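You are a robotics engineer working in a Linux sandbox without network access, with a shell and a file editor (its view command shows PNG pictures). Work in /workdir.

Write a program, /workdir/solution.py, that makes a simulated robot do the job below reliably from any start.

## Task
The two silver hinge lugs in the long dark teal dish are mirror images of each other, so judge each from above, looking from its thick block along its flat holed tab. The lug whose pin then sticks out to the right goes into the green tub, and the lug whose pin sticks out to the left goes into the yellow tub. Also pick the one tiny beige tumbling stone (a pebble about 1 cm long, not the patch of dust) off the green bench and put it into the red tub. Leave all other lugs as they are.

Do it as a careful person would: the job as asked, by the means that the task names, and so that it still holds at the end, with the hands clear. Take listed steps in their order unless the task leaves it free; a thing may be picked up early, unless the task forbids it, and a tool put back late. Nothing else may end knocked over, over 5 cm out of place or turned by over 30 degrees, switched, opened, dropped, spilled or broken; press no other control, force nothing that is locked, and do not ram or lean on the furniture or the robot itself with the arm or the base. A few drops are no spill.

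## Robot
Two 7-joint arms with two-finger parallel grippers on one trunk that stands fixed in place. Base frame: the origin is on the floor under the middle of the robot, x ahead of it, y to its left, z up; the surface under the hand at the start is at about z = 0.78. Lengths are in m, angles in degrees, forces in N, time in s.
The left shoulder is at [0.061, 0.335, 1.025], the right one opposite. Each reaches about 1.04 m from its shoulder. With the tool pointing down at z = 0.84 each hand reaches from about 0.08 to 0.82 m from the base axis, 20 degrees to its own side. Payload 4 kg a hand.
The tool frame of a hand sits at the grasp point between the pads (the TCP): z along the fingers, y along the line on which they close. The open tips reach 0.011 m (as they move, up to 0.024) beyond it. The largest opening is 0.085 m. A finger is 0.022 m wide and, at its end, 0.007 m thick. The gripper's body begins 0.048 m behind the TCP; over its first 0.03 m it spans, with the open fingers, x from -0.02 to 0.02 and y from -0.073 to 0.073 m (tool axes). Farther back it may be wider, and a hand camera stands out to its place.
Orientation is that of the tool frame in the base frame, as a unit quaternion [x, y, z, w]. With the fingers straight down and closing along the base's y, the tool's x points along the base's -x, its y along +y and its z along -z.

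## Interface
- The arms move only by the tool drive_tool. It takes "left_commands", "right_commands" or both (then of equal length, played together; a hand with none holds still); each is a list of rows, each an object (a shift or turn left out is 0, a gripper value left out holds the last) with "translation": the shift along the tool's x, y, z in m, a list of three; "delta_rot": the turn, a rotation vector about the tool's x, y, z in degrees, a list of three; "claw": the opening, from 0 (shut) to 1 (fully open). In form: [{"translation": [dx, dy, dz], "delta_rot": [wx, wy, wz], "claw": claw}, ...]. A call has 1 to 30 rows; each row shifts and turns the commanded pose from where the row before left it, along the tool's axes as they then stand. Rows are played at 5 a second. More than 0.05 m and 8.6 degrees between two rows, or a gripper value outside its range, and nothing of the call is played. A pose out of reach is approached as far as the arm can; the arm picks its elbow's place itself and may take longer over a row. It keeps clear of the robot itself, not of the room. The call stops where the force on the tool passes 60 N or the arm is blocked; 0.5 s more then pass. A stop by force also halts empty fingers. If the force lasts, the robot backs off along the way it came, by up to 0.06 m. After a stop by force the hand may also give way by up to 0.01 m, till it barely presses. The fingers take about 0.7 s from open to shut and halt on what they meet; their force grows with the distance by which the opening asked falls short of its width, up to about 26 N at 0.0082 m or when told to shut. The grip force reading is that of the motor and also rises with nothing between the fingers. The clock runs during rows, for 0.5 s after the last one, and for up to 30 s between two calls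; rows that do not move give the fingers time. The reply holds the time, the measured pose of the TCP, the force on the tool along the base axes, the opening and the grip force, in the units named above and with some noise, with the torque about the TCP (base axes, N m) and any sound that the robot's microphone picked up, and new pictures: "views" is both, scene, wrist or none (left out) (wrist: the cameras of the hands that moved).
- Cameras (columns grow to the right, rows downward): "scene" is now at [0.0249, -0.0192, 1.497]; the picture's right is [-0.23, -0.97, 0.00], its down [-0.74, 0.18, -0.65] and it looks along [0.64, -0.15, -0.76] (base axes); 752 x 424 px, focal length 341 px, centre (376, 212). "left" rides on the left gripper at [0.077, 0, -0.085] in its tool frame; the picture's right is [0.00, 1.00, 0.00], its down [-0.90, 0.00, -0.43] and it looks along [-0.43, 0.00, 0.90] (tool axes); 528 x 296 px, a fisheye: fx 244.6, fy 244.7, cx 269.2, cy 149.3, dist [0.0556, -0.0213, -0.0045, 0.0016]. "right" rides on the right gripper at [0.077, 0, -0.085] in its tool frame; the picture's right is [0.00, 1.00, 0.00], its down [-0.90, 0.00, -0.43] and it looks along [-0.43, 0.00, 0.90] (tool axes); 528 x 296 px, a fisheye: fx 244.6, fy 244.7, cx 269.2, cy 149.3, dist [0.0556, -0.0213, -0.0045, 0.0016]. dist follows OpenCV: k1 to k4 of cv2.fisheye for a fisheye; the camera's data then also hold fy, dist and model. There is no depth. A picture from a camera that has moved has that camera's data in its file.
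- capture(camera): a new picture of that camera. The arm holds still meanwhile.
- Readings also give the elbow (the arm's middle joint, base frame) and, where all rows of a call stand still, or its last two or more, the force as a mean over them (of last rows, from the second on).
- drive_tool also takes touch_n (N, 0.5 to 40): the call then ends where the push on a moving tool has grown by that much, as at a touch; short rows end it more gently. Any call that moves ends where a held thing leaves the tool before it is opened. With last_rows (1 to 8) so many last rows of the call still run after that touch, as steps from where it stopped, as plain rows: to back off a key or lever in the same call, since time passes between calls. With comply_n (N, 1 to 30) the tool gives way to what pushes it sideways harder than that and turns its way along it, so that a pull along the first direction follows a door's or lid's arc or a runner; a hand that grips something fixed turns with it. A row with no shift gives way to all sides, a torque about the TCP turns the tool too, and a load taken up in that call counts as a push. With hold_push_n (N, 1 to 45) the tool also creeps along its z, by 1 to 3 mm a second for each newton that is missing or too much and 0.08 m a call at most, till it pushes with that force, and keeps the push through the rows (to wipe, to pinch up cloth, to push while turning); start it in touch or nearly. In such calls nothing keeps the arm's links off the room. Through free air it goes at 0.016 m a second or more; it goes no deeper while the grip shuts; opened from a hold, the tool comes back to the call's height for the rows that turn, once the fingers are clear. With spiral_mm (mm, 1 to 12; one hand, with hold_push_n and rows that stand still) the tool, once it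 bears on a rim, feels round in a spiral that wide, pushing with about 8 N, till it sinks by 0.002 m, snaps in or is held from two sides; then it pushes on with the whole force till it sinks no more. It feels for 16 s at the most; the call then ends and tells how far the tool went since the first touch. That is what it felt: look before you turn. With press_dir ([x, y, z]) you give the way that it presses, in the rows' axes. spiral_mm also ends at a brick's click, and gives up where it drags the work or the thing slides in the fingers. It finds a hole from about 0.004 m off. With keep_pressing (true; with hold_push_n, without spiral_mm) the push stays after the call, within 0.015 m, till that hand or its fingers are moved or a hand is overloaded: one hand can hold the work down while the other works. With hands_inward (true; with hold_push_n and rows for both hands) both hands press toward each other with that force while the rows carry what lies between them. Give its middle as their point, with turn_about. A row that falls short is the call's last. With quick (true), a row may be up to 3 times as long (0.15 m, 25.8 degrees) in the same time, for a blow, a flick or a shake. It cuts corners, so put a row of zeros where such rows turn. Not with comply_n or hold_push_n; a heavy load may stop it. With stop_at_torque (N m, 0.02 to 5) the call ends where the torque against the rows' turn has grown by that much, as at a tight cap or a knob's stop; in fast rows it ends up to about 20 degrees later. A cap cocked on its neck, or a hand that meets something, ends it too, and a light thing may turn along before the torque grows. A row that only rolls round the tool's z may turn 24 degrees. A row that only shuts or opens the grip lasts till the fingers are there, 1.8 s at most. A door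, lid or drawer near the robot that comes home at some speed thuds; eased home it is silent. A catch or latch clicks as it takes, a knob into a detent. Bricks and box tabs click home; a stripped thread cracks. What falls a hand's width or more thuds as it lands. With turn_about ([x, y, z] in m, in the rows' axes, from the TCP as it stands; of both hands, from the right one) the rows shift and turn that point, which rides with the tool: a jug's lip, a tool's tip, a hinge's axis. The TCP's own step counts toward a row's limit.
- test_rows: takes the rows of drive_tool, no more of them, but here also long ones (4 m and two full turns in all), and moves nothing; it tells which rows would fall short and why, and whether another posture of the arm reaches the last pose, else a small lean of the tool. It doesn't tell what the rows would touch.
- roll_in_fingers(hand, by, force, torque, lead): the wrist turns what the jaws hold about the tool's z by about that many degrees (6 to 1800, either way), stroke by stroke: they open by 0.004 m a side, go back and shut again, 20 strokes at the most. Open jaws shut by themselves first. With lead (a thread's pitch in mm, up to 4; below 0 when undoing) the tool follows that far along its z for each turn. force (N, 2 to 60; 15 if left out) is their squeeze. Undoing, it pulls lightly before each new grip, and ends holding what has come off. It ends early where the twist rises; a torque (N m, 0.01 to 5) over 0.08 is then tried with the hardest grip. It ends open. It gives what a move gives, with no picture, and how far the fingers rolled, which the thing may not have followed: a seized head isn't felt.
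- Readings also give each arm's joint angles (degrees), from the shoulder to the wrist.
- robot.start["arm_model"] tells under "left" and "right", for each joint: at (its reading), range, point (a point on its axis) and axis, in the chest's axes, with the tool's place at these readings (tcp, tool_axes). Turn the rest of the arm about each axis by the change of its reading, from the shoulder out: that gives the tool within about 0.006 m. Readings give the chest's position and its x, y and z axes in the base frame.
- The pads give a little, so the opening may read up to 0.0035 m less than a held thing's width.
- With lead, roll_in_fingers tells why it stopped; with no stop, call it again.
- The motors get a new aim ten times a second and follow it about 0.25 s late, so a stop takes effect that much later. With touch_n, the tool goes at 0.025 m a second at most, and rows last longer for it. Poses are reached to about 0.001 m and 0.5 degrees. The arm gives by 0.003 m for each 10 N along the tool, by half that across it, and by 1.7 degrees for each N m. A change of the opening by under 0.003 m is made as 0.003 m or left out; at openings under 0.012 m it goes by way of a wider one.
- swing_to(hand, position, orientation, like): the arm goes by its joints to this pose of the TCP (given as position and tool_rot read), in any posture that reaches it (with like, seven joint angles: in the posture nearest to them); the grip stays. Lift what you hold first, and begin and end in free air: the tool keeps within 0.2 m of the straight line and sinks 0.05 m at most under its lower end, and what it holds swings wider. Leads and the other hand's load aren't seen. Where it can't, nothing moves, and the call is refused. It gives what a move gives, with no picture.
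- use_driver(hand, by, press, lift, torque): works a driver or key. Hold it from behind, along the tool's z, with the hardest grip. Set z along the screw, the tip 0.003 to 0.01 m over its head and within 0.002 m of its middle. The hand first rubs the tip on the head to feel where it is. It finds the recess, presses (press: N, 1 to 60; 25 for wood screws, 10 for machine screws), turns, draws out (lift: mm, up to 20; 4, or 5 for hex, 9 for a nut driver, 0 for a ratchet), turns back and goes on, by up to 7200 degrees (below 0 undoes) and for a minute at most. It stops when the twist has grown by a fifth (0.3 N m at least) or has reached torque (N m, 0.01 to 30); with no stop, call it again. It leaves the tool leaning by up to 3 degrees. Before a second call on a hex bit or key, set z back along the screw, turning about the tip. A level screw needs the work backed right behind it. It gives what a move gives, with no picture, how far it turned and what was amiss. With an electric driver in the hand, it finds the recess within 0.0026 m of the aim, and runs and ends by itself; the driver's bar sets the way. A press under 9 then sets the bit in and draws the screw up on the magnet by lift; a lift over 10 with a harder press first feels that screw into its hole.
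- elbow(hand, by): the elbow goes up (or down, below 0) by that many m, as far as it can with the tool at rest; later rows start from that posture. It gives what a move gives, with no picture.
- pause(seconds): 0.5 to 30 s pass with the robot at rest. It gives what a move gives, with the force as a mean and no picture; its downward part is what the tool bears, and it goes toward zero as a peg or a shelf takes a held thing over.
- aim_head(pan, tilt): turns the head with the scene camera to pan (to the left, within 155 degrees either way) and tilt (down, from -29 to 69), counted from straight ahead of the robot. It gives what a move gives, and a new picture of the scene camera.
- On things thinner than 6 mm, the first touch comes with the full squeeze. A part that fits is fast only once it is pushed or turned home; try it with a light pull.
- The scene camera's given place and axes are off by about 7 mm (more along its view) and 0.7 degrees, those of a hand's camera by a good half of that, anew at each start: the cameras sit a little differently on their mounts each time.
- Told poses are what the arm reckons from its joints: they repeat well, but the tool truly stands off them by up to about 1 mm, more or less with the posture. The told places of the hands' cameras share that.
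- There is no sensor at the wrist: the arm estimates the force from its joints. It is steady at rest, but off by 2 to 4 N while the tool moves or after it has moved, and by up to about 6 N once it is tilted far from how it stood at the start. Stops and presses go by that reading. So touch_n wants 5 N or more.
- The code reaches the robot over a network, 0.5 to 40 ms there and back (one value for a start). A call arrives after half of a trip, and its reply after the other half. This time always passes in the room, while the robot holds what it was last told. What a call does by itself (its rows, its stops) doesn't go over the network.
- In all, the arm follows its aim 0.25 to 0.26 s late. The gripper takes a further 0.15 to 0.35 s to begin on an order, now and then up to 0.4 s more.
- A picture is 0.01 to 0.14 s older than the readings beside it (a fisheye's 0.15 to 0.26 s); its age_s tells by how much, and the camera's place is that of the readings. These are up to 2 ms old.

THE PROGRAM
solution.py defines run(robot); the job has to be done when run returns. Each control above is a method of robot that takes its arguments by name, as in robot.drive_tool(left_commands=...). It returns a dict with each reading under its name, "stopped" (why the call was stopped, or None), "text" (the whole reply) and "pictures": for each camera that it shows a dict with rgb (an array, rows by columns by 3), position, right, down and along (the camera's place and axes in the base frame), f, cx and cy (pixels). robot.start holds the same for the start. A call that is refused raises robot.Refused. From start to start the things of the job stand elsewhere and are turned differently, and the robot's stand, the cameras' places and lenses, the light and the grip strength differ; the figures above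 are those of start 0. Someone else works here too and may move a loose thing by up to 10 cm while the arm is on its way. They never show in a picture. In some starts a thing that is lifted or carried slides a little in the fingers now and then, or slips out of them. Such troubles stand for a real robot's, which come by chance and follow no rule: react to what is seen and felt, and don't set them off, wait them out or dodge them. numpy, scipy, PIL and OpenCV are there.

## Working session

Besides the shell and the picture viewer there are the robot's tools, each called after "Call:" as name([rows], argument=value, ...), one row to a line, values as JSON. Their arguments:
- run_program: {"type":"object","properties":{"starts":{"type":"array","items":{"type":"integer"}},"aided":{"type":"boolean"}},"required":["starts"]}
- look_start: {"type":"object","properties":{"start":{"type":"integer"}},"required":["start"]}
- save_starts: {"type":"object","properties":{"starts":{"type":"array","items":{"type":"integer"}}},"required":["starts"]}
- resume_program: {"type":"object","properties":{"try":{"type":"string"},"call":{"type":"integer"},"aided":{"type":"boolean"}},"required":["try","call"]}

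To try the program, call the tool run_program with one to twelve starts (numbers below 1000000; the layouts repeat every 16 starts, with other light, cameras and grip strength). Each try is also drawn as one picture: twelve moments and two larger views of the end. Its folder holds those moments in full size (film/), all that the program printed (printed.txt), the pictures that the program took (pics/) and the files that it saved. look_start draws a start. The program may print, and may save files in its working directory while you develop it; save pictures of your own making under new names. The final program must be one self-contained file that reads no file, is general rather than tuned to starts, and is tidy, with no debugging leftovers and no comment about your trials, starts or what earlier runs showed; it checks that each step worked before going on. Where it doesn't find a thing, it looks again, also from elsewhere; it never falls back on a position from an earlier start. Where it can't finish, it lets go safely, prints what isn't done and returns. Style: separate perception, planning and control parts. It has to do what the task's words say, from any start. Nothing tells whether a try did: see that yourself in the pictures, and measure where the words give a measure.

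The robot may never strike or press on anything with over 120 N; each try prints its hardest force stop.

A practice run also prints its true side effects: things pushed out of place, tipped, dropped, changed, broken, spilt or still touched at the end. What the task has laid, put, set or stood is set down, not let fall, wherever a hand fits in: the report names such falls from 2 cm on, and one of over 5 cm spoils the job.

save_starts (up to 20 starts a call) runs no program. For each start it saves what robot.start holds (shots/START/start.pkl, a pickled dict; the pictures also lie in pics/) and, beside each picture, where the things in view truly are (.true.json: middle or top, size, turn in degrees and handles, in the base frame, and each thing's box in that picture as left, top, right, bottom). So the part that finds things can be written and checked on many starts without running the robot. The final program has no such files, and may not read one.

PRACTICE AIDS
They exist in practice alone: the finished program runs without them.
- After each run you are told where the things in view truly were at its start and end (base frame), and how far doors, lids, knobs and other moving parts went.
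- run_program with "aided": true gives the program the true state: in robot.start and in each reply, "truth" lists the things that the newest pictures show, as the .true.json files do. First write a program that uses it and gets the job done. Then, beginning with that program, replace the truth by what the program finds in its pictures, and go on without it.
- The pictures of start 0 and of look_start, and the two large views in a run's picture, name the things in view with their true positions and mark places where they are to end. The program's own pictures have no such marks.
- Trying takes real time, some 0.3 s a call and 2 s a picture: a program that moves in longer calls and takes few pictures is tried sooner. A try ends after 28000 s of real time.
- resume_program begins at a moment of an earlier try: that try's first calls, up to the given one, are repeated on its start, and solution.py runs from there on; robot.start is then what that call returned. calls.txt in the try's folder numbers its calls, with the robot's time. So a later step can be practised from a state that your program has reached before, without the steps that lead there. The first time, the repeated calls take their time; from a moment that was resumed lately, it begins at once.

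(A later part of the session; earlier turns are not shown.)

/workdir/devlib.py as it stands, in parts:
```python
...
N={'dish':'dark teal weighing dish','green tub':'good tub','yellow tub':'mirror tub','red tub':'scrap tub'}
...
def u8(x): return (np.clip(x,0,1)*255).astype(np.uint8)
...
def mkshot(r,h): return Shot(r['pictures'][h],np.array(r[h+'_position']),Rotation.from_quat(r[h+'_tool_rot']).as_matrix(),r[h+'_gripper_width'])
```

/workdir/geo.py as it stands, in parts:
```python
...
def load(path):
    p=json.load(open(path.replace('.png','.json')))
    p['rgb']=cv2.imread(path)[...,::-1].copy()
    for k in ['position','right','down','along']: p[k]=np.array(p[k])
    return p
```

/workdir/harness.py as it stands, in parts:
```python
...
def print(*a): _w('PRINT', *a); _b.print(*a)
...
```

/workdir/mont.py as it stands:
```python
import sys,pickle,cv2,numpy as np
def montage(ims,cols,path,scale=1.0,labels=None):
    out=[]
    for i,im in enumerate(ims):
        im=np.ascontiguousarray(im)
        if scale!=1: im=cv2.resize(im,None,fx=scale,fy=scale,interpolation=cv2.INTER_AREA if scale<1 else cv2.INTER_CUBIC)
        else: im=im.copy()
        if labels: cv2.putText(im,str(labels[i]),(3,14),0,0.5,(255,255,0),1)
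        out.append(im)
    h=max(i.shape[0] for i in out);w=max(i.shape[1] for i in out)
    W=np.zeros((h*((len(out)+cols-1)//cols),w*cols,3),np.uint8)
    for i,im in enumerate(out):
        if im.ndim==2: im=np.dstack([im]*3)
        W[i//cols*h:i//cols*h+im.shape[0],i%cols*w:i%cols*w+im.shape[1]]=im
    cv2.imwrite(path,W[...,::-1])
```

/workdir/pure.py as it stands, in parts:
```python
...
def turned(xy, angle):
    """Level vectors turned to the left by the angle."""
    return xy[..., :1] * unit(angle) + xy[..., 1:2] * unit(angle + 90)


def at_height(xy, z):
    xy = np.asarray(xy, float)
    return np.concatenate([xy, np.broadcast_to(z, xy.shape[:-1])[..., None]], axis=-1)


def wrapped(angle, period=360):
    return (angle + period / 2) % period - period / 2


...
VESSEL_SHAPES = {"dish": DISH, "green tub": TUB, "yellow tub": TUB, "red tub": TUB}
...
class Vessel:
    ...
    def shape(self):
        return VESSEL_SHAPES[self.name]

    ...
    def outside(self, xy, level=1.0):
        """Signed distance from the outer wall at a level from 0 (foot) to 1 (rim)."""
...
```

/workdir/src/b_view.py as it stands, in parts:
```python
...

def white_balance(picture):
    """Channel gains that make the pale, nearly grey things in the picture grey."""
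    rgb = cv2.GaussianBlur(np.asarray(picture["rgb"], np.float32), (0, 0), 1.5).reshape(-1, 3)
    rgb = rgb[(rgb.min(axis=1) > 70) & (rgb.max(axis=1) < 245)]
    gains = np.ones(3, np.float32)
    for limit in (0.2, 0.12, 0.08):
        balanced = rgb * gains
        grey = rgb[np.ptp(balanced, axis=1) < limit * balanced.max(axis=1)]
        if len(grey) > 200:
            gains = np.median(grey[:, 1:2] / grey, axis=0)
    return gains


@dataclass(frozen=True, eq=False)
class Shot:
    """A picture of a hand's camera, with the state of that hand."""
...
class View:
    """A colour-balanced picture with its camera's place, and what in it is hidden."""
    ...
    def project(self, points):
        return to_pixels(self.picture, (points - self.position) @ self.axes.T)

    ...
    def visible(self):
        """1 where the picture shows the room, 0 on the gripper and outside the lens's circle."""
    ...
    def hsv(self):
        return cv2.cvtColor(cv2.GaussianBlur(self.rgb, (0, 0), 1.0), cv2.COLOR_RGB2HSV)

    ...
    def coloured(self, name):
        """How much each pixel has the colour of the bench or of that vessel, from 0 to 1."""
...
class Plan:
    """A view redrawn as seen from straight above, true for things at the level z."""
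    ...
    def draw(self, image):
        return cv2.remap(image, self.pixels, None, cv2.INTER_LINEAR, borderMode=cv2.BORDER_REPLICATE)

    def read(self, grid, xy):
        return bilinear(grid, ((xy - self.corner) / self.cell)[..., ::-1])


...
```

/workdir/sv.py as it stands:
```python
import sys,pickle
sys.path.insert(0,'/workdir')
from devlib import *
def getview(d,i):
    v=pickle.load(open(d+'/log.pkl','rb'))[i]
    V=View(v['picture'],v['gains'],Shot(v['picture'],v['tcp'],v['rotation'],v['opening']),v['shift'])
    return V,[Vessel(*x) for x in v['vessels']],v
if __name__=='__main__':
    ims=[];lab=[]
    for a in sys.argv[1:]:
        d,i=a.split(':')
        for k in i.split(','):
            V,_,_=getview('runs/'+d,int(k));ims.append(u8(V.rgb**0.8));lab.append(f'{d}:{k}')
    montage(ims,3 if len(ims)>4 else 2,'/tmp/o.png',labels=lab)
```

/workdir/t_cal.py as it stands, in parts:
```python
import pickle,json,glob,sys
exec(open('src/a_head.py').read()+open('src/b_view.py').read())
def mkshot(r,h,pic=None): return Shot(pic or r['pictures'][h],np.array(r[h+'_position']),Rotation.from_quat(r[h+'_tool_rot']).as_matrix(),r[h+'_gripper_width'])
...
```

View /tmp/o.png

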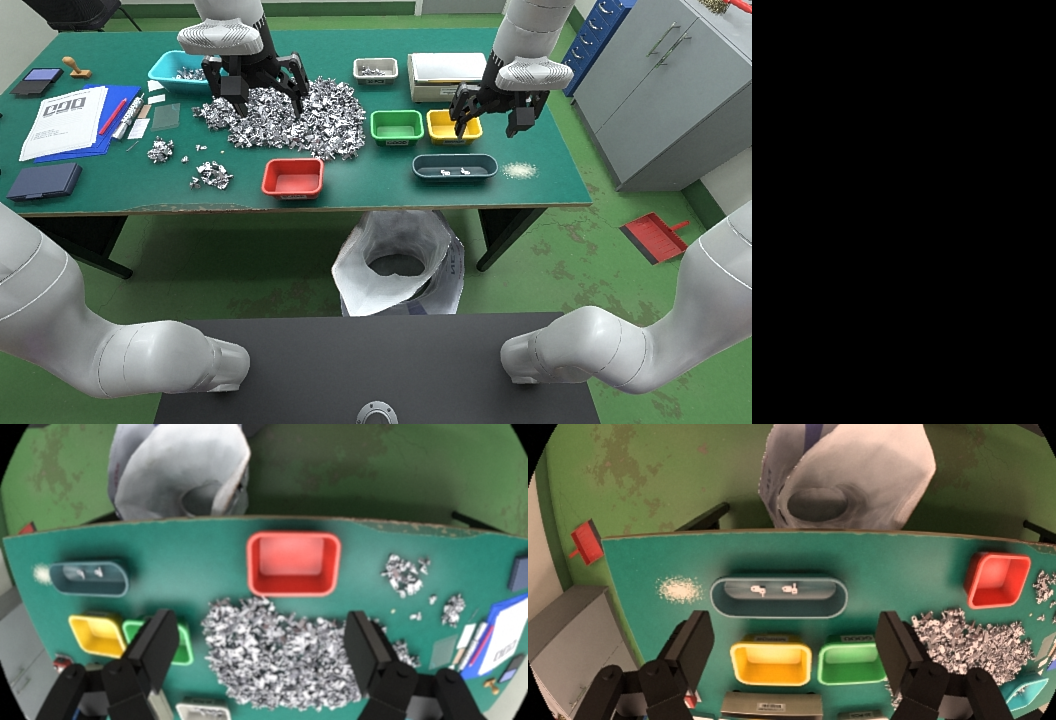

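Call:
save_starts(starts=[100,101,102,103,104,105,106,107,108,109,110,111,112,113,114,115,116,117,118,119])

```text
shots/100: start.pkl, pics/000_scene.true.json, pics/000_right.true.json, pics/000_left.true.json
shots/101: start.pkl, pics/000_scene.true.json, pics/000_right.true.json, pics/000_left.true.json
shots/102: start.pkl, pics/000_scene.true.json, pics/000_right.true.json, pics/000_left.true.json
shots/103: start.pkl, pics/000_scene.true.json, pics/000_right.true.json, pics/000_left.true.json
shots/104: start.pkl, pics/000_scene.true.json, pics/000_right.true.json, pics/000_left.true.json
shots/105: start.pkl, pics/000_scene.true.json, pics/000_right.true.json, pics/000_left.true.json
shots/106: start.pkl, pics/000_scene.true.json, pics/000_right.true.json, pics/000_left.true.json
shots/107: start.pkl, pics/000_scene.true.json, pics/000_right.true.json, pics/000_left.true.json
shots/108: start.pkl, pics/000_scene.true.json, pics/000_right.true.json, pics/000_left.true.json
shots/109: start.pkl, pics/000_scene.true.json, pics/000_right.true.json, pics/000_left.true.json
shots/110: start.pkl, pics/000_scene.true.json, pics/000_right.true.json, pics/000_left.true.json
shots/111: start.pkl, pics/000_scene.true.json, pics/000_right.true.json, pics/000_left.true.json
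shots/112: start.pkl, pics/000_scene.true.json, pics/000_right.true.json, pics/000_left.true.json
shots/113: start.pkl, pics/000_scene.true.json, pics/000_right.true.json, pics/000_left.true.json
shots/114: start.pkl, pics/000_scene.true.json, pics/000_right.true.json, pics/000_left.true.json
shots/115: start.pkl, pics/000_scene.true.json, pics/000_right.true.json, pics/000_left.true.json
shots/116: start.pkl, pics/000_scene.true.json, pics/000_right.true.json, pics/000_left.true.json
shots/117: start.pkl, pics/000_scene.true.json, pics/000_right.true.json, pics/000_left.true.json
shots/118: start.pkl, pics/000_scene.true.json, pics/000_right.true.json, pics/000_left.true.json
shots/119: start.pkl, pics/000_scene.true.json, pics/000_right.true.json, pics/000_left.true.json
```

Call:
save_starts(starts=[120,121,122,123,124,125,126,127,128,129,130,131,132,133,134,135,136,137,138,139])

```text
shots/120: start.pkl, pics/000_scene.true.json, pics/000_right.true.json, pics/000_left.true.json
shots/121: start.pkl, pics/000_scene.true.json, pics/000_right.true.json, pics/000_left.true.json
shots/122: start.pkl, pics/000_scene.true.json, pics/000_right.true.json, pics/000_left.true.json
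shots/123: start.pkl, pics/000_scene.true.json, pics/000_right.true.json, pics/000_left.true.json
shots/124: start.pkl, pics/000_scene.true.json, pics/000_right.true.json, pics/000_left.true.json
shots/125: start.pkl, pics/000_scene.true.json, pics/000_right.true.json, pics/000_left.true.json
shots/126: start.pkl, pics/000_scene.true.json, pics/000_right.true.json, pics/000_left.true.json
shots/127: start.pkl, pics/000_scene.true.json, pics/000_right.true.json, pics/000_left.true.json
shots/128: start.pkl, pics/000_scene.true.json, pics/000_right.true.json, pics/000_left.true.json
shots/129: start.pkl, pics/000_scene.true.json, pics/000_right.true.json, pics/000_left.true.json
shots/130: start.pkl, pics/000_scene.true.json, pics/000_right.true.json, pics/000_left.true.json
shots/131: start.pkl, pics/000_scene.true.json, pics/000_right.true.json, pics/000_left.true.json
shots/132: start.pkl, pics/000_scene.true.json, pics/000_right.true.json, pics/000_left.true.json
shots/133: start.pkl, pics/000_scene.true.json, pics/000_right.true.json, pics/000_left.true.json
shots/134: start.pkl, pics/000_scene.true.json, pics/000_right.true.json, pics/000_left.true.json
shots/135: start.pkl, pics/000_scene.true.json, pics/000_right.true.json, pics/000_left.true.json
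shots/136: start.pkl, pics/000_scene.true.json, pics/000_right.true.json, pics/000_left.true.json
shots/137: start.pkl, pics/000_scene.true.json, pics/000_right.true.json, pics/000_left.true.json
shots/138: start.pkl, pics/000_scene.true.json, pics/000_right.true.json, pics/000_left.true.json
shots/139: start.pkl, pics/000_scene.true.json, pics/000_right.true.json, pics/000_left.true.json
```

Call:
save_starts(starts=[140,141,142,143,144,145,146,147,148,149,150,151,152,153,154,155,156,157,158,159])

```text
shots/140: start.pkl, pics/000_scene.true.json, pics/000_right.true.json, pics/000_left.true.json
shots/141: start.pkl, pics/000_scene.true.json, pics/000_right.true.json, pics/000_left.true.json
shots/142: start.pkl, pics/000_scene.true.json, pics/000_right.true.json, pics/000_left.true.json
shots/143: start.pkl, pics/000_scene.true.json, pics/000_right.true.json, pics/000_left.true.json
shots/144: start.pkl, pics/000_scene.true.json, pics/000_right.true.json, pics/000_left.true.json
shots/145: start.pkl, pics/000_scene.true.json, pics/000_right.true.json, pics/000_left.true.json
shots/146: start.pkl, pics/000_scene.true.json, pics/000_right.true.json, pics/000_left.true.json
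shots/147: start.pkl, pics/000_scene.true.json, pics/000_right.true.json, pics/000_left.true.json
shots/148: start.pkl, pics/000_scene.true.json, pics/000_right.true.json, pics/000_left.true.json
shots/149: start.pkl, pics/000_scene.true.json, pics/000_right.true.json, pics/000_left.true.json
shots/150: start.pkl, pics/000_scene.true.json, pics/000_right.true.json, pics/000_left.true.json
shots/151: start.pkl, pics/000_scene.true.json, pics/000_right.true.json, pics/000_left.true.json
shots/152: start.pkl, pics/000_scene.true.json, pics/000_right.true.json, pics/000_left.true.json
shots/153: start.pkl, pics/000_scene.true.json, pics/000_right.true.json, pics/000_left.true.json
shots/154: start.pkl, pics/000_scene.true.json, pics/000_right.true.json, pics/000_left.true.json
shots/155: start.pkl, pics/000_scene.true.json, pics/000_right.true.json, pics/000_left.true.json
shots/156: start.pkl, pics/000_scene.true.json, pics/000_right.true.json, pics/000_left.true.json
shots/157: start.pkl, pics/000_scene.true.json, pics/000_right.true.json, pics/000_left.true.json
shots/158: start.pkl, pics/000_scene.true.json, pics/000_right.true.json, pics/000_left.true.json
shots/159: start.pkl, pics/000_scene.true.json, pics/000_right.true.json, pics/000_left.true.json
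```

```bash
cd /workdir; nproc; cat > col.py <<'E'
import sys,pickle,glob,os
from devlib import *
np.set_printoptions(linewidth=200,precision=2,suppress=True)
def truth(d): return {t['name']:t for c in ('scene','left','right') for t in (lambda j: j if isinstance(j,list) else j.get('things',j))(json.load(open(f'shots/{d}/pics/000_{c}.true.json')))}
def med(v,xy,z):
    p=v.project(at_height(xy,z)); ok=(p[:,0]>2)&(p[:,0]<v.rgb.shape[1]-3)&(p[:,1]>2)&(p[:,1]<v.rgb.shape[0]-3)
    p=np.round(p[ok]).astype(int); p=p[v.visible[p[:,1],p[:,0]]>0]
    if len(p)<30: return np.full(3,np.nan)
    return np.median(v.rgb[p[:,1],p[:,0]],axis=0)
def hs(c): 
    h=cv2.cvtColor(np.float32(c)[None,None],cv2.COLOR_RGB2HSV)[0,0] if np.isfinite(c).all() else c
    return h
if __name__=='__main__':
  rows=[]
  g=np.array(list(product(np.linspace(-1,1,21),repeat=2)))
  for d in sorted(os.listdir('shots'),key=int):
    S=pickle.load(open(f'shots/{d}/start.pkl','rb'));T=truth(d)
    for c in ('scene','left','right'):
        P=S['pictures'][c];G=white_balance(P)
        v=View(P,G) if c=='scene' else View(P,G,mkshot(S,c),np.zeros(3))
        red=np.array(T['scrap tub']['centre'][:2])
        r=[G[0],G[2]]
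        heap=med(v,red+(0.19,0.0)+g*0.05,0.81); r+=[heap[0]/heap[1],heap[2]/heap[1]]
        r+=list(hs(med(v,red+(0.02,-0.2)+g*(0.04,0.08),0.78)))
        for n in N:
            t=T.get(N[n]); sh=VESSEL_SHAPES[n]
            r+=list(hs(med(v,np.array(t['centre'][:2])+turned(g*np.array(sh.rim[:2])*0.4,t['yaw']),0.78+sh.height)))[:2] if t else [np.nan]*2
        rows.append((d,c,r))
  pickle.dump(rows,open('/tmp/col.pkl','wb'))
  print('gR gB heapR heapB benchH S V dishH S greenH S yelH S redH S')
  for c in ('scene','left','right'):
    A=np.array([r for d,k,r in rows if k==c]);A[:,13]=wrapped(A[:,13]);print(c);print(np.nanpercentile(A,[0,5,50,95,100],axis=0))
  for d,c,r in rows:
    if abs(r[2]-1)>0.05 or abs(r[3]-1.02)>0.05: print(d,c,np.array(r))
E
python col.py
```

```text
2
gR gB heapR heapB benchH S V dishH S greenH S yelH S redH S
scene
[[  0.95   0.95   0.91   0.96 168.74   0.38   0.31 183.14   0.28 131.92   0.47  17.57   0.07   0.89   0.29]
 [  0.96   0.96   0.95   0.97 169.39   0.41   0.38 185.57   0.31 132.72   0.59  26.07   0.17   1.33   0.6 ]
 [  1.01   1.01   1.     1.03 171.1    0.45   0.43 187.79   0.43 134.13   0.65  42.46   0.78   3.36   0.77]
 [  1.06   1.07   1.03   1.07 173.36   0.47   0.51 191.85   0.47 135.89   0.67  51.01   0.89   4.23   0.8 ]
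 [  1.09   1.1    1.08   1.08 174.47   0.48   0.56 196.25   0.48 137.91   0.7   66.36   0.91   4.47   0.82]]
left
[[  0.93   0.91   1.     0.99 164.18   0.33   0.42 180.17   0.31  79.28   0.09  40.05   0.52   1.74   0.57]
 [  0.98   0.93   1.01   1.   164.9    0.33   0.49 180.97   0.31 130.9    0.52  42.04   0.67   2.13   0.61]
 [  1.02   0.98   1.02   1.01 166.7    0.36   0.56 183.89   0.36 132.14   0.64  43.97   0.81   3.74   0.76]
 [  1.07   1.02   1.03   1.02 168.24   0.43   0.66 186.51   0.41 133.42   0.66  47.4    0.85   4.54   0.78]
 [  1.16   1.03   1.03   1.03 168.62   0.52   0.7  187.56   0.42 137.26   0.68  48.63   0.87   4.85   0.79]]
right
[[  0.93   0.91   0.97   0.99 159.67   0.27   0.4  180.99   0.15 120.47   0.54  33.84   0.79   2.95   0.7 ]
 [  0.98   0.94   1.02   1.   166.17   0.39   0.44 181.9    0.22 130.56   0.63  41.77   0.83   3.13   0.71]
 [  1.03   0.99   1.04   1.02 167.66   0.47   0.52 185.05   0.38 131.93   0.65  42.51   0.88   3.48   0.74]
 [  1.08   1.05   1.07   1.03 168.91   0.5    0.63 188.08   0.42 133.15   0.66  43.95   0.91   4.     0.75]
 [  1.1    1.1    1.31   1.04 169.81   0.51   0.65 189.52   0.43 133.53   0.67  46.53   0.91   4.48   0.8 ]]
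3 right [  1.04   1.     1.05   1.01 166.9    0.49   0.51 183.14   0.34 131.75   0.65  42.04   0.89   3.92   0.74]
8 scene [  1.03   0.97   1.     1.08 172.69   0.45   0.4  189.22   0.47 134.77   0.67  40.9    0.27   3.46   0.78]
14 scene [  0.96   1.09   1.07   0.97 173.21   0.46   0.38 188.95   0.44 133.98   0.65  42.71   0.91   3.51   0.77]
41 right [  1.07   1.1    1.31   1.   159.67   0.27   0.53 180.99   0.15 120.47   0.54  33.84   0.91   3.3    0.8 ]
102 right [  1.01   1.03   1.05   1.   166.83   0.44   0.5  182.44   0.4  131.89   0.65  42.53   0.91   3.65   0.73]
104 scene [  1.05   0.98   0.91   1.03 172.7    0.46   0.47 188.87   0.45 134.97   0.66  27.66   0.37   2.78   0.8 ]
104 right [  1.06   0.95   1.07   1.02 168.69   0.5    0.62 185.18   0.4  132.78   0.64  43.42   0.87   3.54   0.72]
111 right [  1.02   0.99   1.06   1.03 167.91   0.49   0.49    nan    nan 132.59   0.66  42.86   0.9    3.22   0.75]
113 right [  1.02   0.99   1.05   1.02 166.98   0.44   0.58 182.82   0.38 131.6    0.64  42.16   0.89   3.47   0.71]
114 right [  1.02   1.     1.06   1.03 167.66   0.46   0.57    nan    nan 132.41   0.64  43.32   0.87   3.51   0.74]
118 right [  1.06   0.97   1.08   1.02 167.4    0.47   0.52 185.63   0.4  132.57   0.64  41.37   0.88   3.42   0.74]
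121 scene [  1.01   0.98   0.93   1.01 170.27   0.45   0.45 188.68   0.43 134.03   0.65  43.14   0.88   3.41   0.78]
126 scene [  1.01   1.04   1.08   0.97 171.47   0.45   0.39 188.09   0.45 134.18   0.66  42.18   0.91   4.23   0.78]
129 right [  1.03   0.95   1.06   1.02 167.67   0.48   0.56 184.89   0.41 132.47   0.64  42.51   0.88   3.49   0.71]
131 scene [  1.04   0.99   0.95   1.04 171.16   0.42   0.43 186.69   0.47 134.12   0.67  30.41   0.37   3.54   0.78]
134 right [  1.     1.02   1.06   1.03 167.89   0.49   0.52 185.31   0.39 131.49   0.64  43.48   0.87   3.66   0.75]
136 scene [  1.     0.99   0.99   1.07 172.97   0.47   0.4  193.53   0.36 134.9    0.66  47.25   0.85   2.86   0.75]
138 scene [  1.03   1.03   0.92   1.   170.36   0.47   0.43 188.32   0.45 135.17   0.67  43.5    0.84   4.15   0.75]
139 scene [  0.98   1.03   0.98   0.96 169.46   0.41   0.4  186.44   0.43 133.05   0.65  41.44   0.46   3.14   0.76]
141 scene [  1.02   1.01   0.98   1.07 171.53   0.46   0.4  187.02   0.47 134.26   0.66  40.97   0.25   3.5    0.75]
142 right [  1.02   0.97   1.07   1.03 168.97   0.46   0.59 183.86   0.39 131.75   0.63  42.47   0.87   3.23   0.71]
143 right [  1.04   0.97   1.06   1.02 167.2    0.45   0.45 182.53   0.42 132.27   0.66  42.5    0.88   3.2    0.72]
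147 right [  1.03   1.     1.06   1.01 167.22   0.4    0.47 182.37   0.4  131.17   0.66  42.3    0.9    3.45   0.72]
156 scene [  1.04   1.02   0.95   1.   172.76   0.46   0.45 189.38   0.44 135.46   0.68  45.57   0.79   3.08   0.76]
156 right [  1.07   0.94   1.05   1.03 168.95   0.46   0.56 185.51   0.41 132.99   0.65  42.03   0.86   3.37   0.73]
158 right [  1.03   0.99   1.08   1.03 168.08   0.47   0.58 184.97   0.37 131.9    0.64  41.99   0.89   3.66   0.74]
```

```bash
cd /workdir; python - <<'E'
import re
s=open('src/b_view.py').read()
old=s[s.index('def white_balance'):s.index('@dataclass(frozen=True, eq=False)\nclass Shot')]
new='''def white_balance(picture):
    """Channel gains that make the pale things in the picture grey, starting from the palest."""
    rgb = cv2.GaussianBlur(np.asarray(picture["rgb"], np.float32), (0, 0), 1.5).reshape(-1, 3)
    rgb = rgb[rgb.max(axis=1) < 245]
    grey = rgb[rgb.min(axis=1) >= np.percentile(rgb.min(axis=1), 96)]
    gains = np.median(grey[:, 1:2] / grey, axis=0)
    for limit in (0.12, 0.08):
        balanced = rgb * gains
        grey = rgb[(balanced.min(axis=1) > 70) & (np.ptp(balanced, axis=1) < limit * balanced.max(axis=1))]
        if len(grey) > 200:
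            gains = np.median(grey[:, 1:2] / grey, axis=0)
    return gains


'''
open('src/b_view.py','w').write(s.replace(old,new))
E
python col.py | head -22; python - <<'E'
import pickle,numpy as np
np.set_printoptions(linewidth=200,precision=2,suppress=True)
for d,c,r in pickle.load(open('/tmp/col.pkl','rb')):
    if abs(r[0]-1.02)>0.08 or abs(r[1]-0.99)>0.08: print(d,c,np.array(r))
E
```

```text
gR gB heapR heapB benchH S V dishH S greenH S yelH S redH S
scene
[[  0.95   0.95   0.92   0.96 168.81   0.38   0.31 183.14   0.28 131.95   0.47  17.4    0.07   0.9    0.29]
 [  0.96   0.96   0.95   0.97 169.38   0.41   0.38 185.65   0.31 132.73   0.59  26.08   0.17   1.34   0.6 ]
 [  1.01   1.02   1.     1.03 171.1    0.45   0.43 187.76   0.43 134.12   0.65  42.46   0.78   3.35   0.77]
 [  1.06   1.07   1.03   1.07 173.35   0.47   0.51 191.87   0.47 135.88   0.67  51.03   0.89   4.22   0.8 ]
 [  1.09   1.11   1.08   1.08 174.42   0.48   0.56 196.16   0.48 137.87   0.7   66.33   0.91   4.47   0.82]]
left
[[  0.93   0.91   1.     0.99 164.18   0.33   0.42 180.18   0.31  79.08   0.08  40.05   0.52   1.74   0.57]
 [  0.98   0.93   1.01   1.   164.9    0.33   0.49 180.98   0.31 130.9    0.52  42.03   0.67   2.13   0.61]
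 [  1.02   0.98   1.02   1.01 166.72   0.36   0.56 183.89   0.36 132.14   0.64  43.95   0.81   3.74   0.76]
 [  1.07   1.02   1.03   1.02 168.25   0.43   0.66 186.56   0.41 133.42   0.66  47.4    0.85   4.54   0.78]
 [  1.16   1.03   1.03   1.03 168.62   0.52   0.7  187.57   0.42 137.24   0.68  48.63   0.87   4.85   0.79]]
right
[[  0.85   0.91   0.97   1.   165.2    0.38   0.4  181.39   0.17 128.75   0.6   41.37   0.79   2.95   0.7 ]
 [  0.98   0.94   1.02   1.   166.31   0.39   0.44 182.21   0.23 130.56   0.63  41.82   0.83   3.13   0.71]
 [  1.03   0.99   1.04   1.02 167.7    0.47   0.52 185.07   0.38 131.94   0.65  42.51   0.88   3.49   0.74]
 [  1.08   1.05   1.07   1.03 168.93   0.5    0.63 188.04   0.42 133.15   0.66  43.95   0.9    4.01   0.75]
 [  1.1    1.12   1.08   1.04 169.85   0.51   0.65 189.58   0.43 133.53   0.67  46.53   0.91   4.49   0.77]]
3 right [  1.04   1.     1.05   1.01 166.92   0.49   0.51 183.18   0.34 131.76   0.65  42.04   0.89   3.91   0.74]
8 scene [  1.03   0.97   1.     1.08 172.66   0.45   0.4  189.2    0.47 134.76   0.67  40.89   0.27   3.46   0.78]
14 scene [  0.96   1.09   1.07   0.97 173.19   0.46   0.38 188.92   0.44 133.97   0.65  42.72   0.91   3.51   0.77]
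12 left [  1.13   0.92   1.03   1.01 167.48   0.36   0.6  186.6    0.35    nan    nan  41.54   0.82   3.28   0.74]
14 scene [  0.96   1.09   1.07   0.97 173.19   0.46   0.38 188.92   0.44 133.97   0.65  42.72   0.91   3.51   0.77]
41 right [  0.85   1.12   1.04   1.01 168.59   0.42   0.53 182.84   0.34 130.03   0.63  43.68   0.89   4.2    0.74]
101 right [  0.93   1.07   1.02   1.   167.2    0.46   0.48    nan    nan 131.25   0.64  43.42   0.85   4.08   0.75]
103 right [  1.1    1.     1.04   1.02 167.79   0.42   0.59 184.94   0.41 132.11   0.64  42.18   0.89   3.61   0.71]
113 left [  1.16   0.91   1.01   1.   167.4    0.33   0.65 185.51   0.41    nan    nan  44.67   0.82   4.15   0.77]
117 scene [  0.98   1.11   1.02   1.   171.     0.44   0.43 185.85   0.42 133.55   0.66  35.32   0.45   2.34   0.7 ]
120 scene [  0.98   1.07   1.01   1.05 169.92   0.43   0.43 187.05   0.42 133.45   0.66  21.46   0.27   3.82   0.78]
121 left [  0.93   1.     1.02   1.01 165.78   0.37   0.5  185.13   0.36 131.24   0.64  43.08   0.82   3.8    0.75]
122 scene [  0.96   1.07   1.01   1.04 170.55   0.46   0.46 186.24   0.36 133.62   0.62  38.82   0.35   2.39   0.6 ]
129 left [  1.08   0.91   1.01   1.01 167.21   0.37   0.49 187.03   0.4     nan    nan  45.13   0.81   3.84   0.77]
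140 scene [  0.97   1.07   1.04   1.04 170.09   0.44   0.44 186.68   0.43 132.68   0.67  43.02   0.89   4.46   0.81]
156 left [  1.12   0.91   1.03   1.   167.34   0.34   0.65 184.65   0.37    nan    nan  43.92   0.78   3.39   0.76]
```

```bash
cd /workdir; cat > t1.py <<'E'
from col import *
from sv import getview
ims=[];lab=[]
S=pickle.load(open('shots/41/start.pkl','rb'))
for h,idx in (('right',(0,4)),('left',(1,6))):
    G=white_balance(S['pictures'][h])
    for i in idx:
        V,_,v=getview('runs/010_start41',i);print(h,G,white_balance(v['picture']))
        V=View(v['picture'],G,V.shot,V.shift);ims+=[u8(V.rgb),u8(np.dstack([V.coloured('dish'),V.coloured('green tub'),V.hsv[...,2]]))];lab+=[str(i)]*2
        b=V.coloured('bench')>0.5;d=V.coloured('dish')>0.5
        print(np.percentile(V.hsv[...,2][b],[10,50,90]),np.percentile(V.hsv[...,2][d],[10,50,90,98]))
montage(ims,2,'/tmp/o.png',labels=lab)
E
python t1.py
```

```text
right [0.85 1.   1.12] [0.84 1.   1.1 ]
[0.28 0.45 0.59] [0.23 0.38 0.79 0.9 ]
right [0.85 1.   1.12] [0.86 1.   1.13]
[0.33 0.5  0.6 ] [0.   0.   0.4  0.48]
left [1.02 1.   0.99] [1.   1.   0.98]
[0.31 0.52 0.64] [0.24 0.48 0.93 0.99]
left [1.02 1.   0.99] [1.02 1.   1.06]
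[0.36 0.56 0.63] [0.47 0.71 0.95 1.  ]
```

View /tmp/o.png

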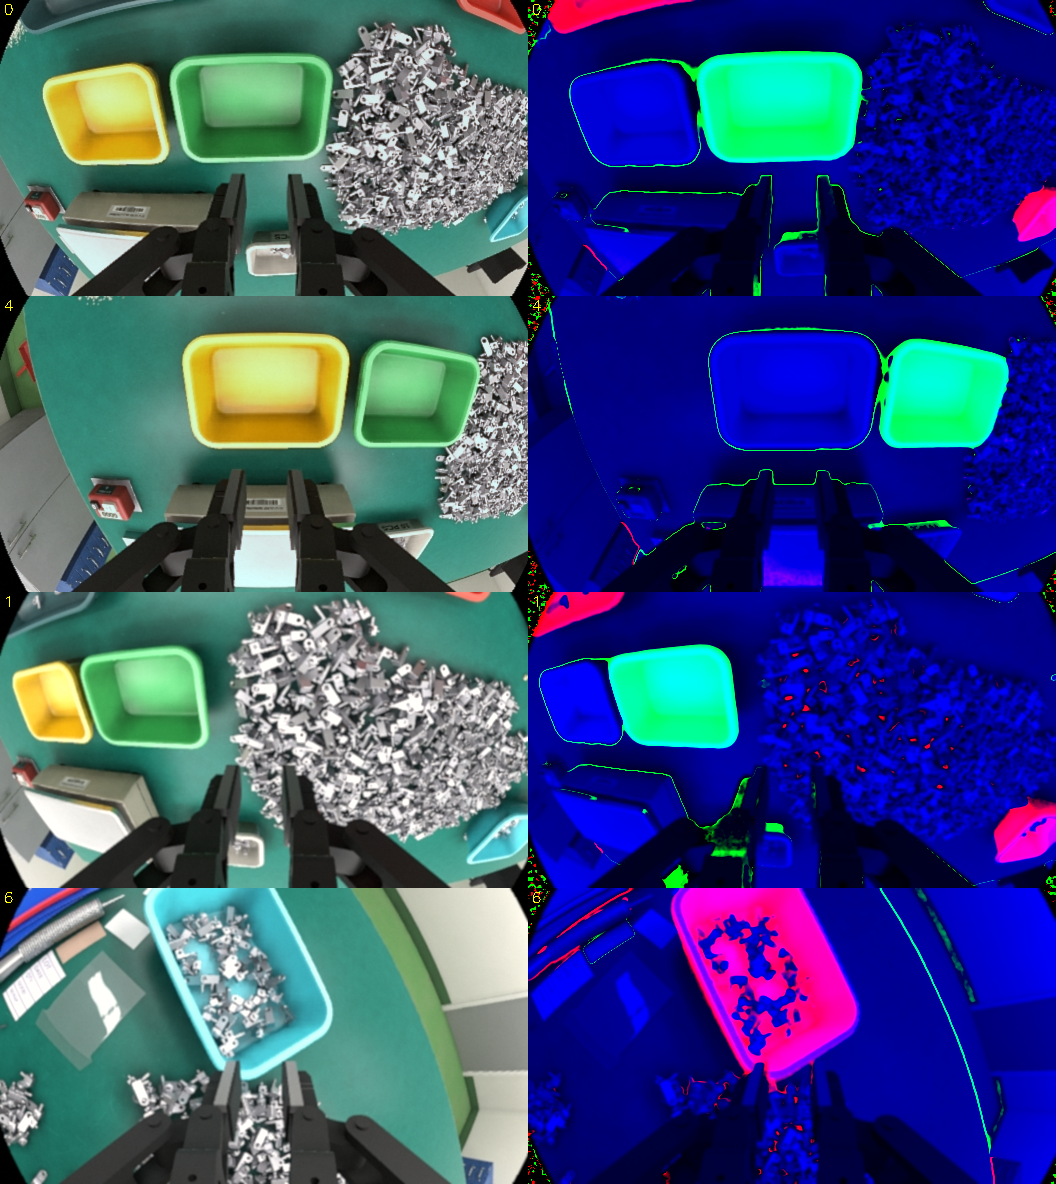

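```bash
cd /workdir; cat > t2.py <<'E'
from col import *
R=[];B=[]
for d in sorted(glob.glob('runs/009*')+glob.glob('runs/010*')):
    for v in pickle.load(open(d+'/log.pkl','rb')):
        t=[t for t in v['truth'] if t['name']==N['dish']]
        if not t or np.linalg.norm(v['xy']-t[0]['centre'][:2])>0.15 or '41' in d: continue
        V=View(v['picture'],v['gains'],Shot(v['picture'],v['tcp'],v['rotation'],v['opening']),v['shift'])
        D=Vessel('dish',np.array(t[0]['centre'][:2]),t[0]['yaw']);P=Plan(V,D.xy,0.14,D.rim_z,0.002)
        val=P.draw(V.hsv[...,2]);m=(D.outside(P.xy)<-0.001)&P.visible&(P.draw(V.coloured('dish'))>0.5)
        b=np.median(V.hsv[...,2][(V.coloured('bench')>0.5)&(V.visible>0)])
        R.append(np.percentile(val[m],[10,50,90,98])/b)
print(np.percentile(R,[0,50,90,100],axis=0),len(R))
E
python t2.py
```

```text
[[0.33 0.52 0.95 0.95]
 [0.43 0.7  1.09 1.19]
 [0.48 0.78 1.16 1.25]
 [0.95 1.17 1.35 1.43]] 279
```

```bash
cd /workdir; for s in 42; do grep -v '  drive' runs/010_start$s/out.txt | cut -c1-260 | head -48; done
```

```text
   calib [-1.2 -2.4 -1.5] 0.3
   calib [ 2.2 -2.1  1.9] 0.29
VIEW 0 [ 0.758 -0.147] yaw 0 lean 12 gre (0.769 -0.130) 91 f0.81 d8 | yel (0.764 -0.361) 114 f0.76 d16
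VIEW 1 [ 0.611 -0.289] yaw 0 lean 0 dis (0.609 -0.289) 90 f0.91 d3 | gre (0.772 -0.127) 93 f0.90 d12 | yel (0.764 -0.363) 113 f0.69 d19
VIEW 2 [ 0.609 -0.289] yaw -0 lean 0 dis (0.610 -0.289) 90 f0.93 d3 | gre (0.773 -0.126) 93 f0.88 d12 | yel (0.767 -0.364) 114 f0.42 d35
   found lug (0.6113 -0.2606 0.784) yaw -92 30x23 s0.97 right | lug (0.6102 -0.3195 0.784) yaw -93 29x21 s0.97 left
VIEW 3 [ 0.611 -0.261] yaw -0 lean 0 dis (0.608 -0.288) 90 f0.84 d5
   found lug (0.6101 -0.2603 0.784) yaw -91 28x23 s0.97 right | lug (0.6092 -0.3202 0.784) yaw -89 27x20 s0.95 left
   plan_grasps 40 best [ 0.6101 -0.2603  0.8111] yaw -1 [0. 0.] open 0.022 cost 0.04 clear 0.013
   felt -0.0011
   plan_set_downs 85 best [ 0.7645 -0.131   0.8108] yaw -1 [12.  3.] open 0.021 cost 0.62 clear 0.020
FORCED DROP 3
PRINT the lug with its pin to the right: it slipped out of the fingers
VIEW 4 [ 0.694 -0.19 ] yaw 0 lean 6 dis (0.610 -0.286) 90 f0.93 d4 | gre (0.770 -0.129) 91 f0.84 d8 | yel (0.763 -0.363) 114 f0.82 d12
   found lug (0.6100 -0.3192 0.784) yaw -88 25x21 s0.95 left
VIEW 5 [ 0.694 -0.07 ] yaw 0 lean 9 dis (0.610 -0.283) 90 f0.93 d9 | gre (0.770 -0.129) 89 f0.85 d7
   found lug (0.6775 0.0274 0.780) yaw 101 30x10 s0.60 None
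VIEW 6 [ 0.694 -0.31 ] yaw -0 lean 3 dis (0.611 -0.289) 90 f0.94 d3 | gre (0.771 -0.128) 92 f0.84 d11 | yel (0.763 -0.364) 112 f0.90 d6
   found lug (0.6110 -0.3196 0.784) yaw -90 29x21 s0.95 left
VIEW 7 [ 0.794 -0.19 ] yaw -0 lean 15 gre (0.769 -0.131) 90 f0.80 d9 | yel (0.765 -0.361) 114 f0.73 d16
   found 
VIEW 8 [ 0.614 -0.19 ] yaw 0 lean 0 dis (0.609 -0.286) 90 f0.93 d5 | gre (0.770 -0.130) 91 f0.68 d19 | yel (0.763 -0.364) 111 f0.73 d19
   found lug (0.6091 -0.3193 0.784) yaw -87 27x20 s0.94 left
PRINT the lug with its pin to the right: it was not found
VIEW 9 [ 0.694 -0.19 ] yaw -0 lean 6 dis (0.610 -0.286) 90 f0.94 d4 | gre (0.771 -0.129) 91 f0.83 d8 | yel (0.764 -0.364) 114 f0.84 d11
   found lug (0.6105 -0.3191 0.784) yaw -88 26x21 s0.96 left
VIEW 10 [ 0.694 -0.07 ] yaw -0 lean 9 dis (0.609 -0.282) 90 f0.92 d9 | gre (0.769 -0.129) 89 f0.85 d7
   found 
VIEW 11 [ 0.694 -0.31 ] yaw 0 lean 3 dis (0.611 -0.289) 90 f0.95 d3 | gre (0.771 -0.128) 92 f0.85 d11 | yel (0.763 -0.364) 113 f0.80 d9
   found lug (0.6106 -0.3193 0.784) yaw -92 29x22 s0.95 left
VIEW 12 [ 0.794 -0.19 ] yaw 0 lean 15 gre (0.769 -0.132) 90 f0.81 d8 | yel (0.765 -0.361) 114 f0.71 d17
   found 
VIEW 13 [ 0.614 -0.19 ] yaw -0 lean 0 dis (0.608 -0.286) 90 f0.93 d5 | gre (0.770 -0.129) 91 f0.70 d17 | yel (0.763 -0.363) 111 f0.72 d20
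   found lug (0.6090 -0.3188 0.784) yaw -89 27x21 s0.94 left
PRINT the lug with its pin to the right: it was not found
VIEW 14 [ 0.694 -0.19 ] yaw 0 lean 6 dis (0.610 -0.286) 90 f0.94 d4 | gre (0.770 -0.130) 91 f0.82 d9 | yel (0.764 -0.364) 114 f0.79 d14
   found lug (0.6099 -0.3196 0.784) yaw -87 26x21 s0.94 left
VIEW 15 [ 0.694 -0.07 ] yaw 0 lean 9 dis (0.609 -0.282) 90 f0.94 d9 | gre (0.770 -0.129) 89 f0.84 d8
   found lug (0.8294 -0.0109 0.780) yaw 95 24x15 s0.62 None
VIEW 16 [ 0.694 -0.31 ] yaw -0 lean 3 dis (0.611 -0.289) 90 f0.95 d3 | gre (0.772 -0.128) 92 f0.84 d11 | yel (0.763 -0.364) 113 f0.79 d10
   found lug (0.6110 -0.3208 0.784) yaw -87 30x22 s0.96 left
VIEW 17 [ 0.794 -0.19 ] yaw 0 lean 15 gre (0.769 -0.132) 90 f0.81 d8 | yel (0.765 -0.362) 114 f0.72 d16
   found 
VIEW 18 [ 0.614 -0.19 ] yaw -0 lean 0 dis (0.610 -0.287) 90 f0.93 d5 | gre (0.772 -0.129) 91 f0.70 d18 | yel (0.772 -0.363) 111 f0.71 d21
   found lug (0.6101 -0.3201 0.784) yaw -88 28x20 s0.95 left
PRINT the lug with its pin to the right: it was not found
VIEW 19 [ 0.694 -0.19 ] yaw 0 lean 6 dis (0.610 -0.286) 90 f0.94 d4 | gre (0.769 -0.129) 91 f0.83 d8 | yel (0.763 -0.363) 114 f0.78 d14
   found lug (0.6100 -0.3187 0.784) yaw -88 26x21 s0.94 left
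```

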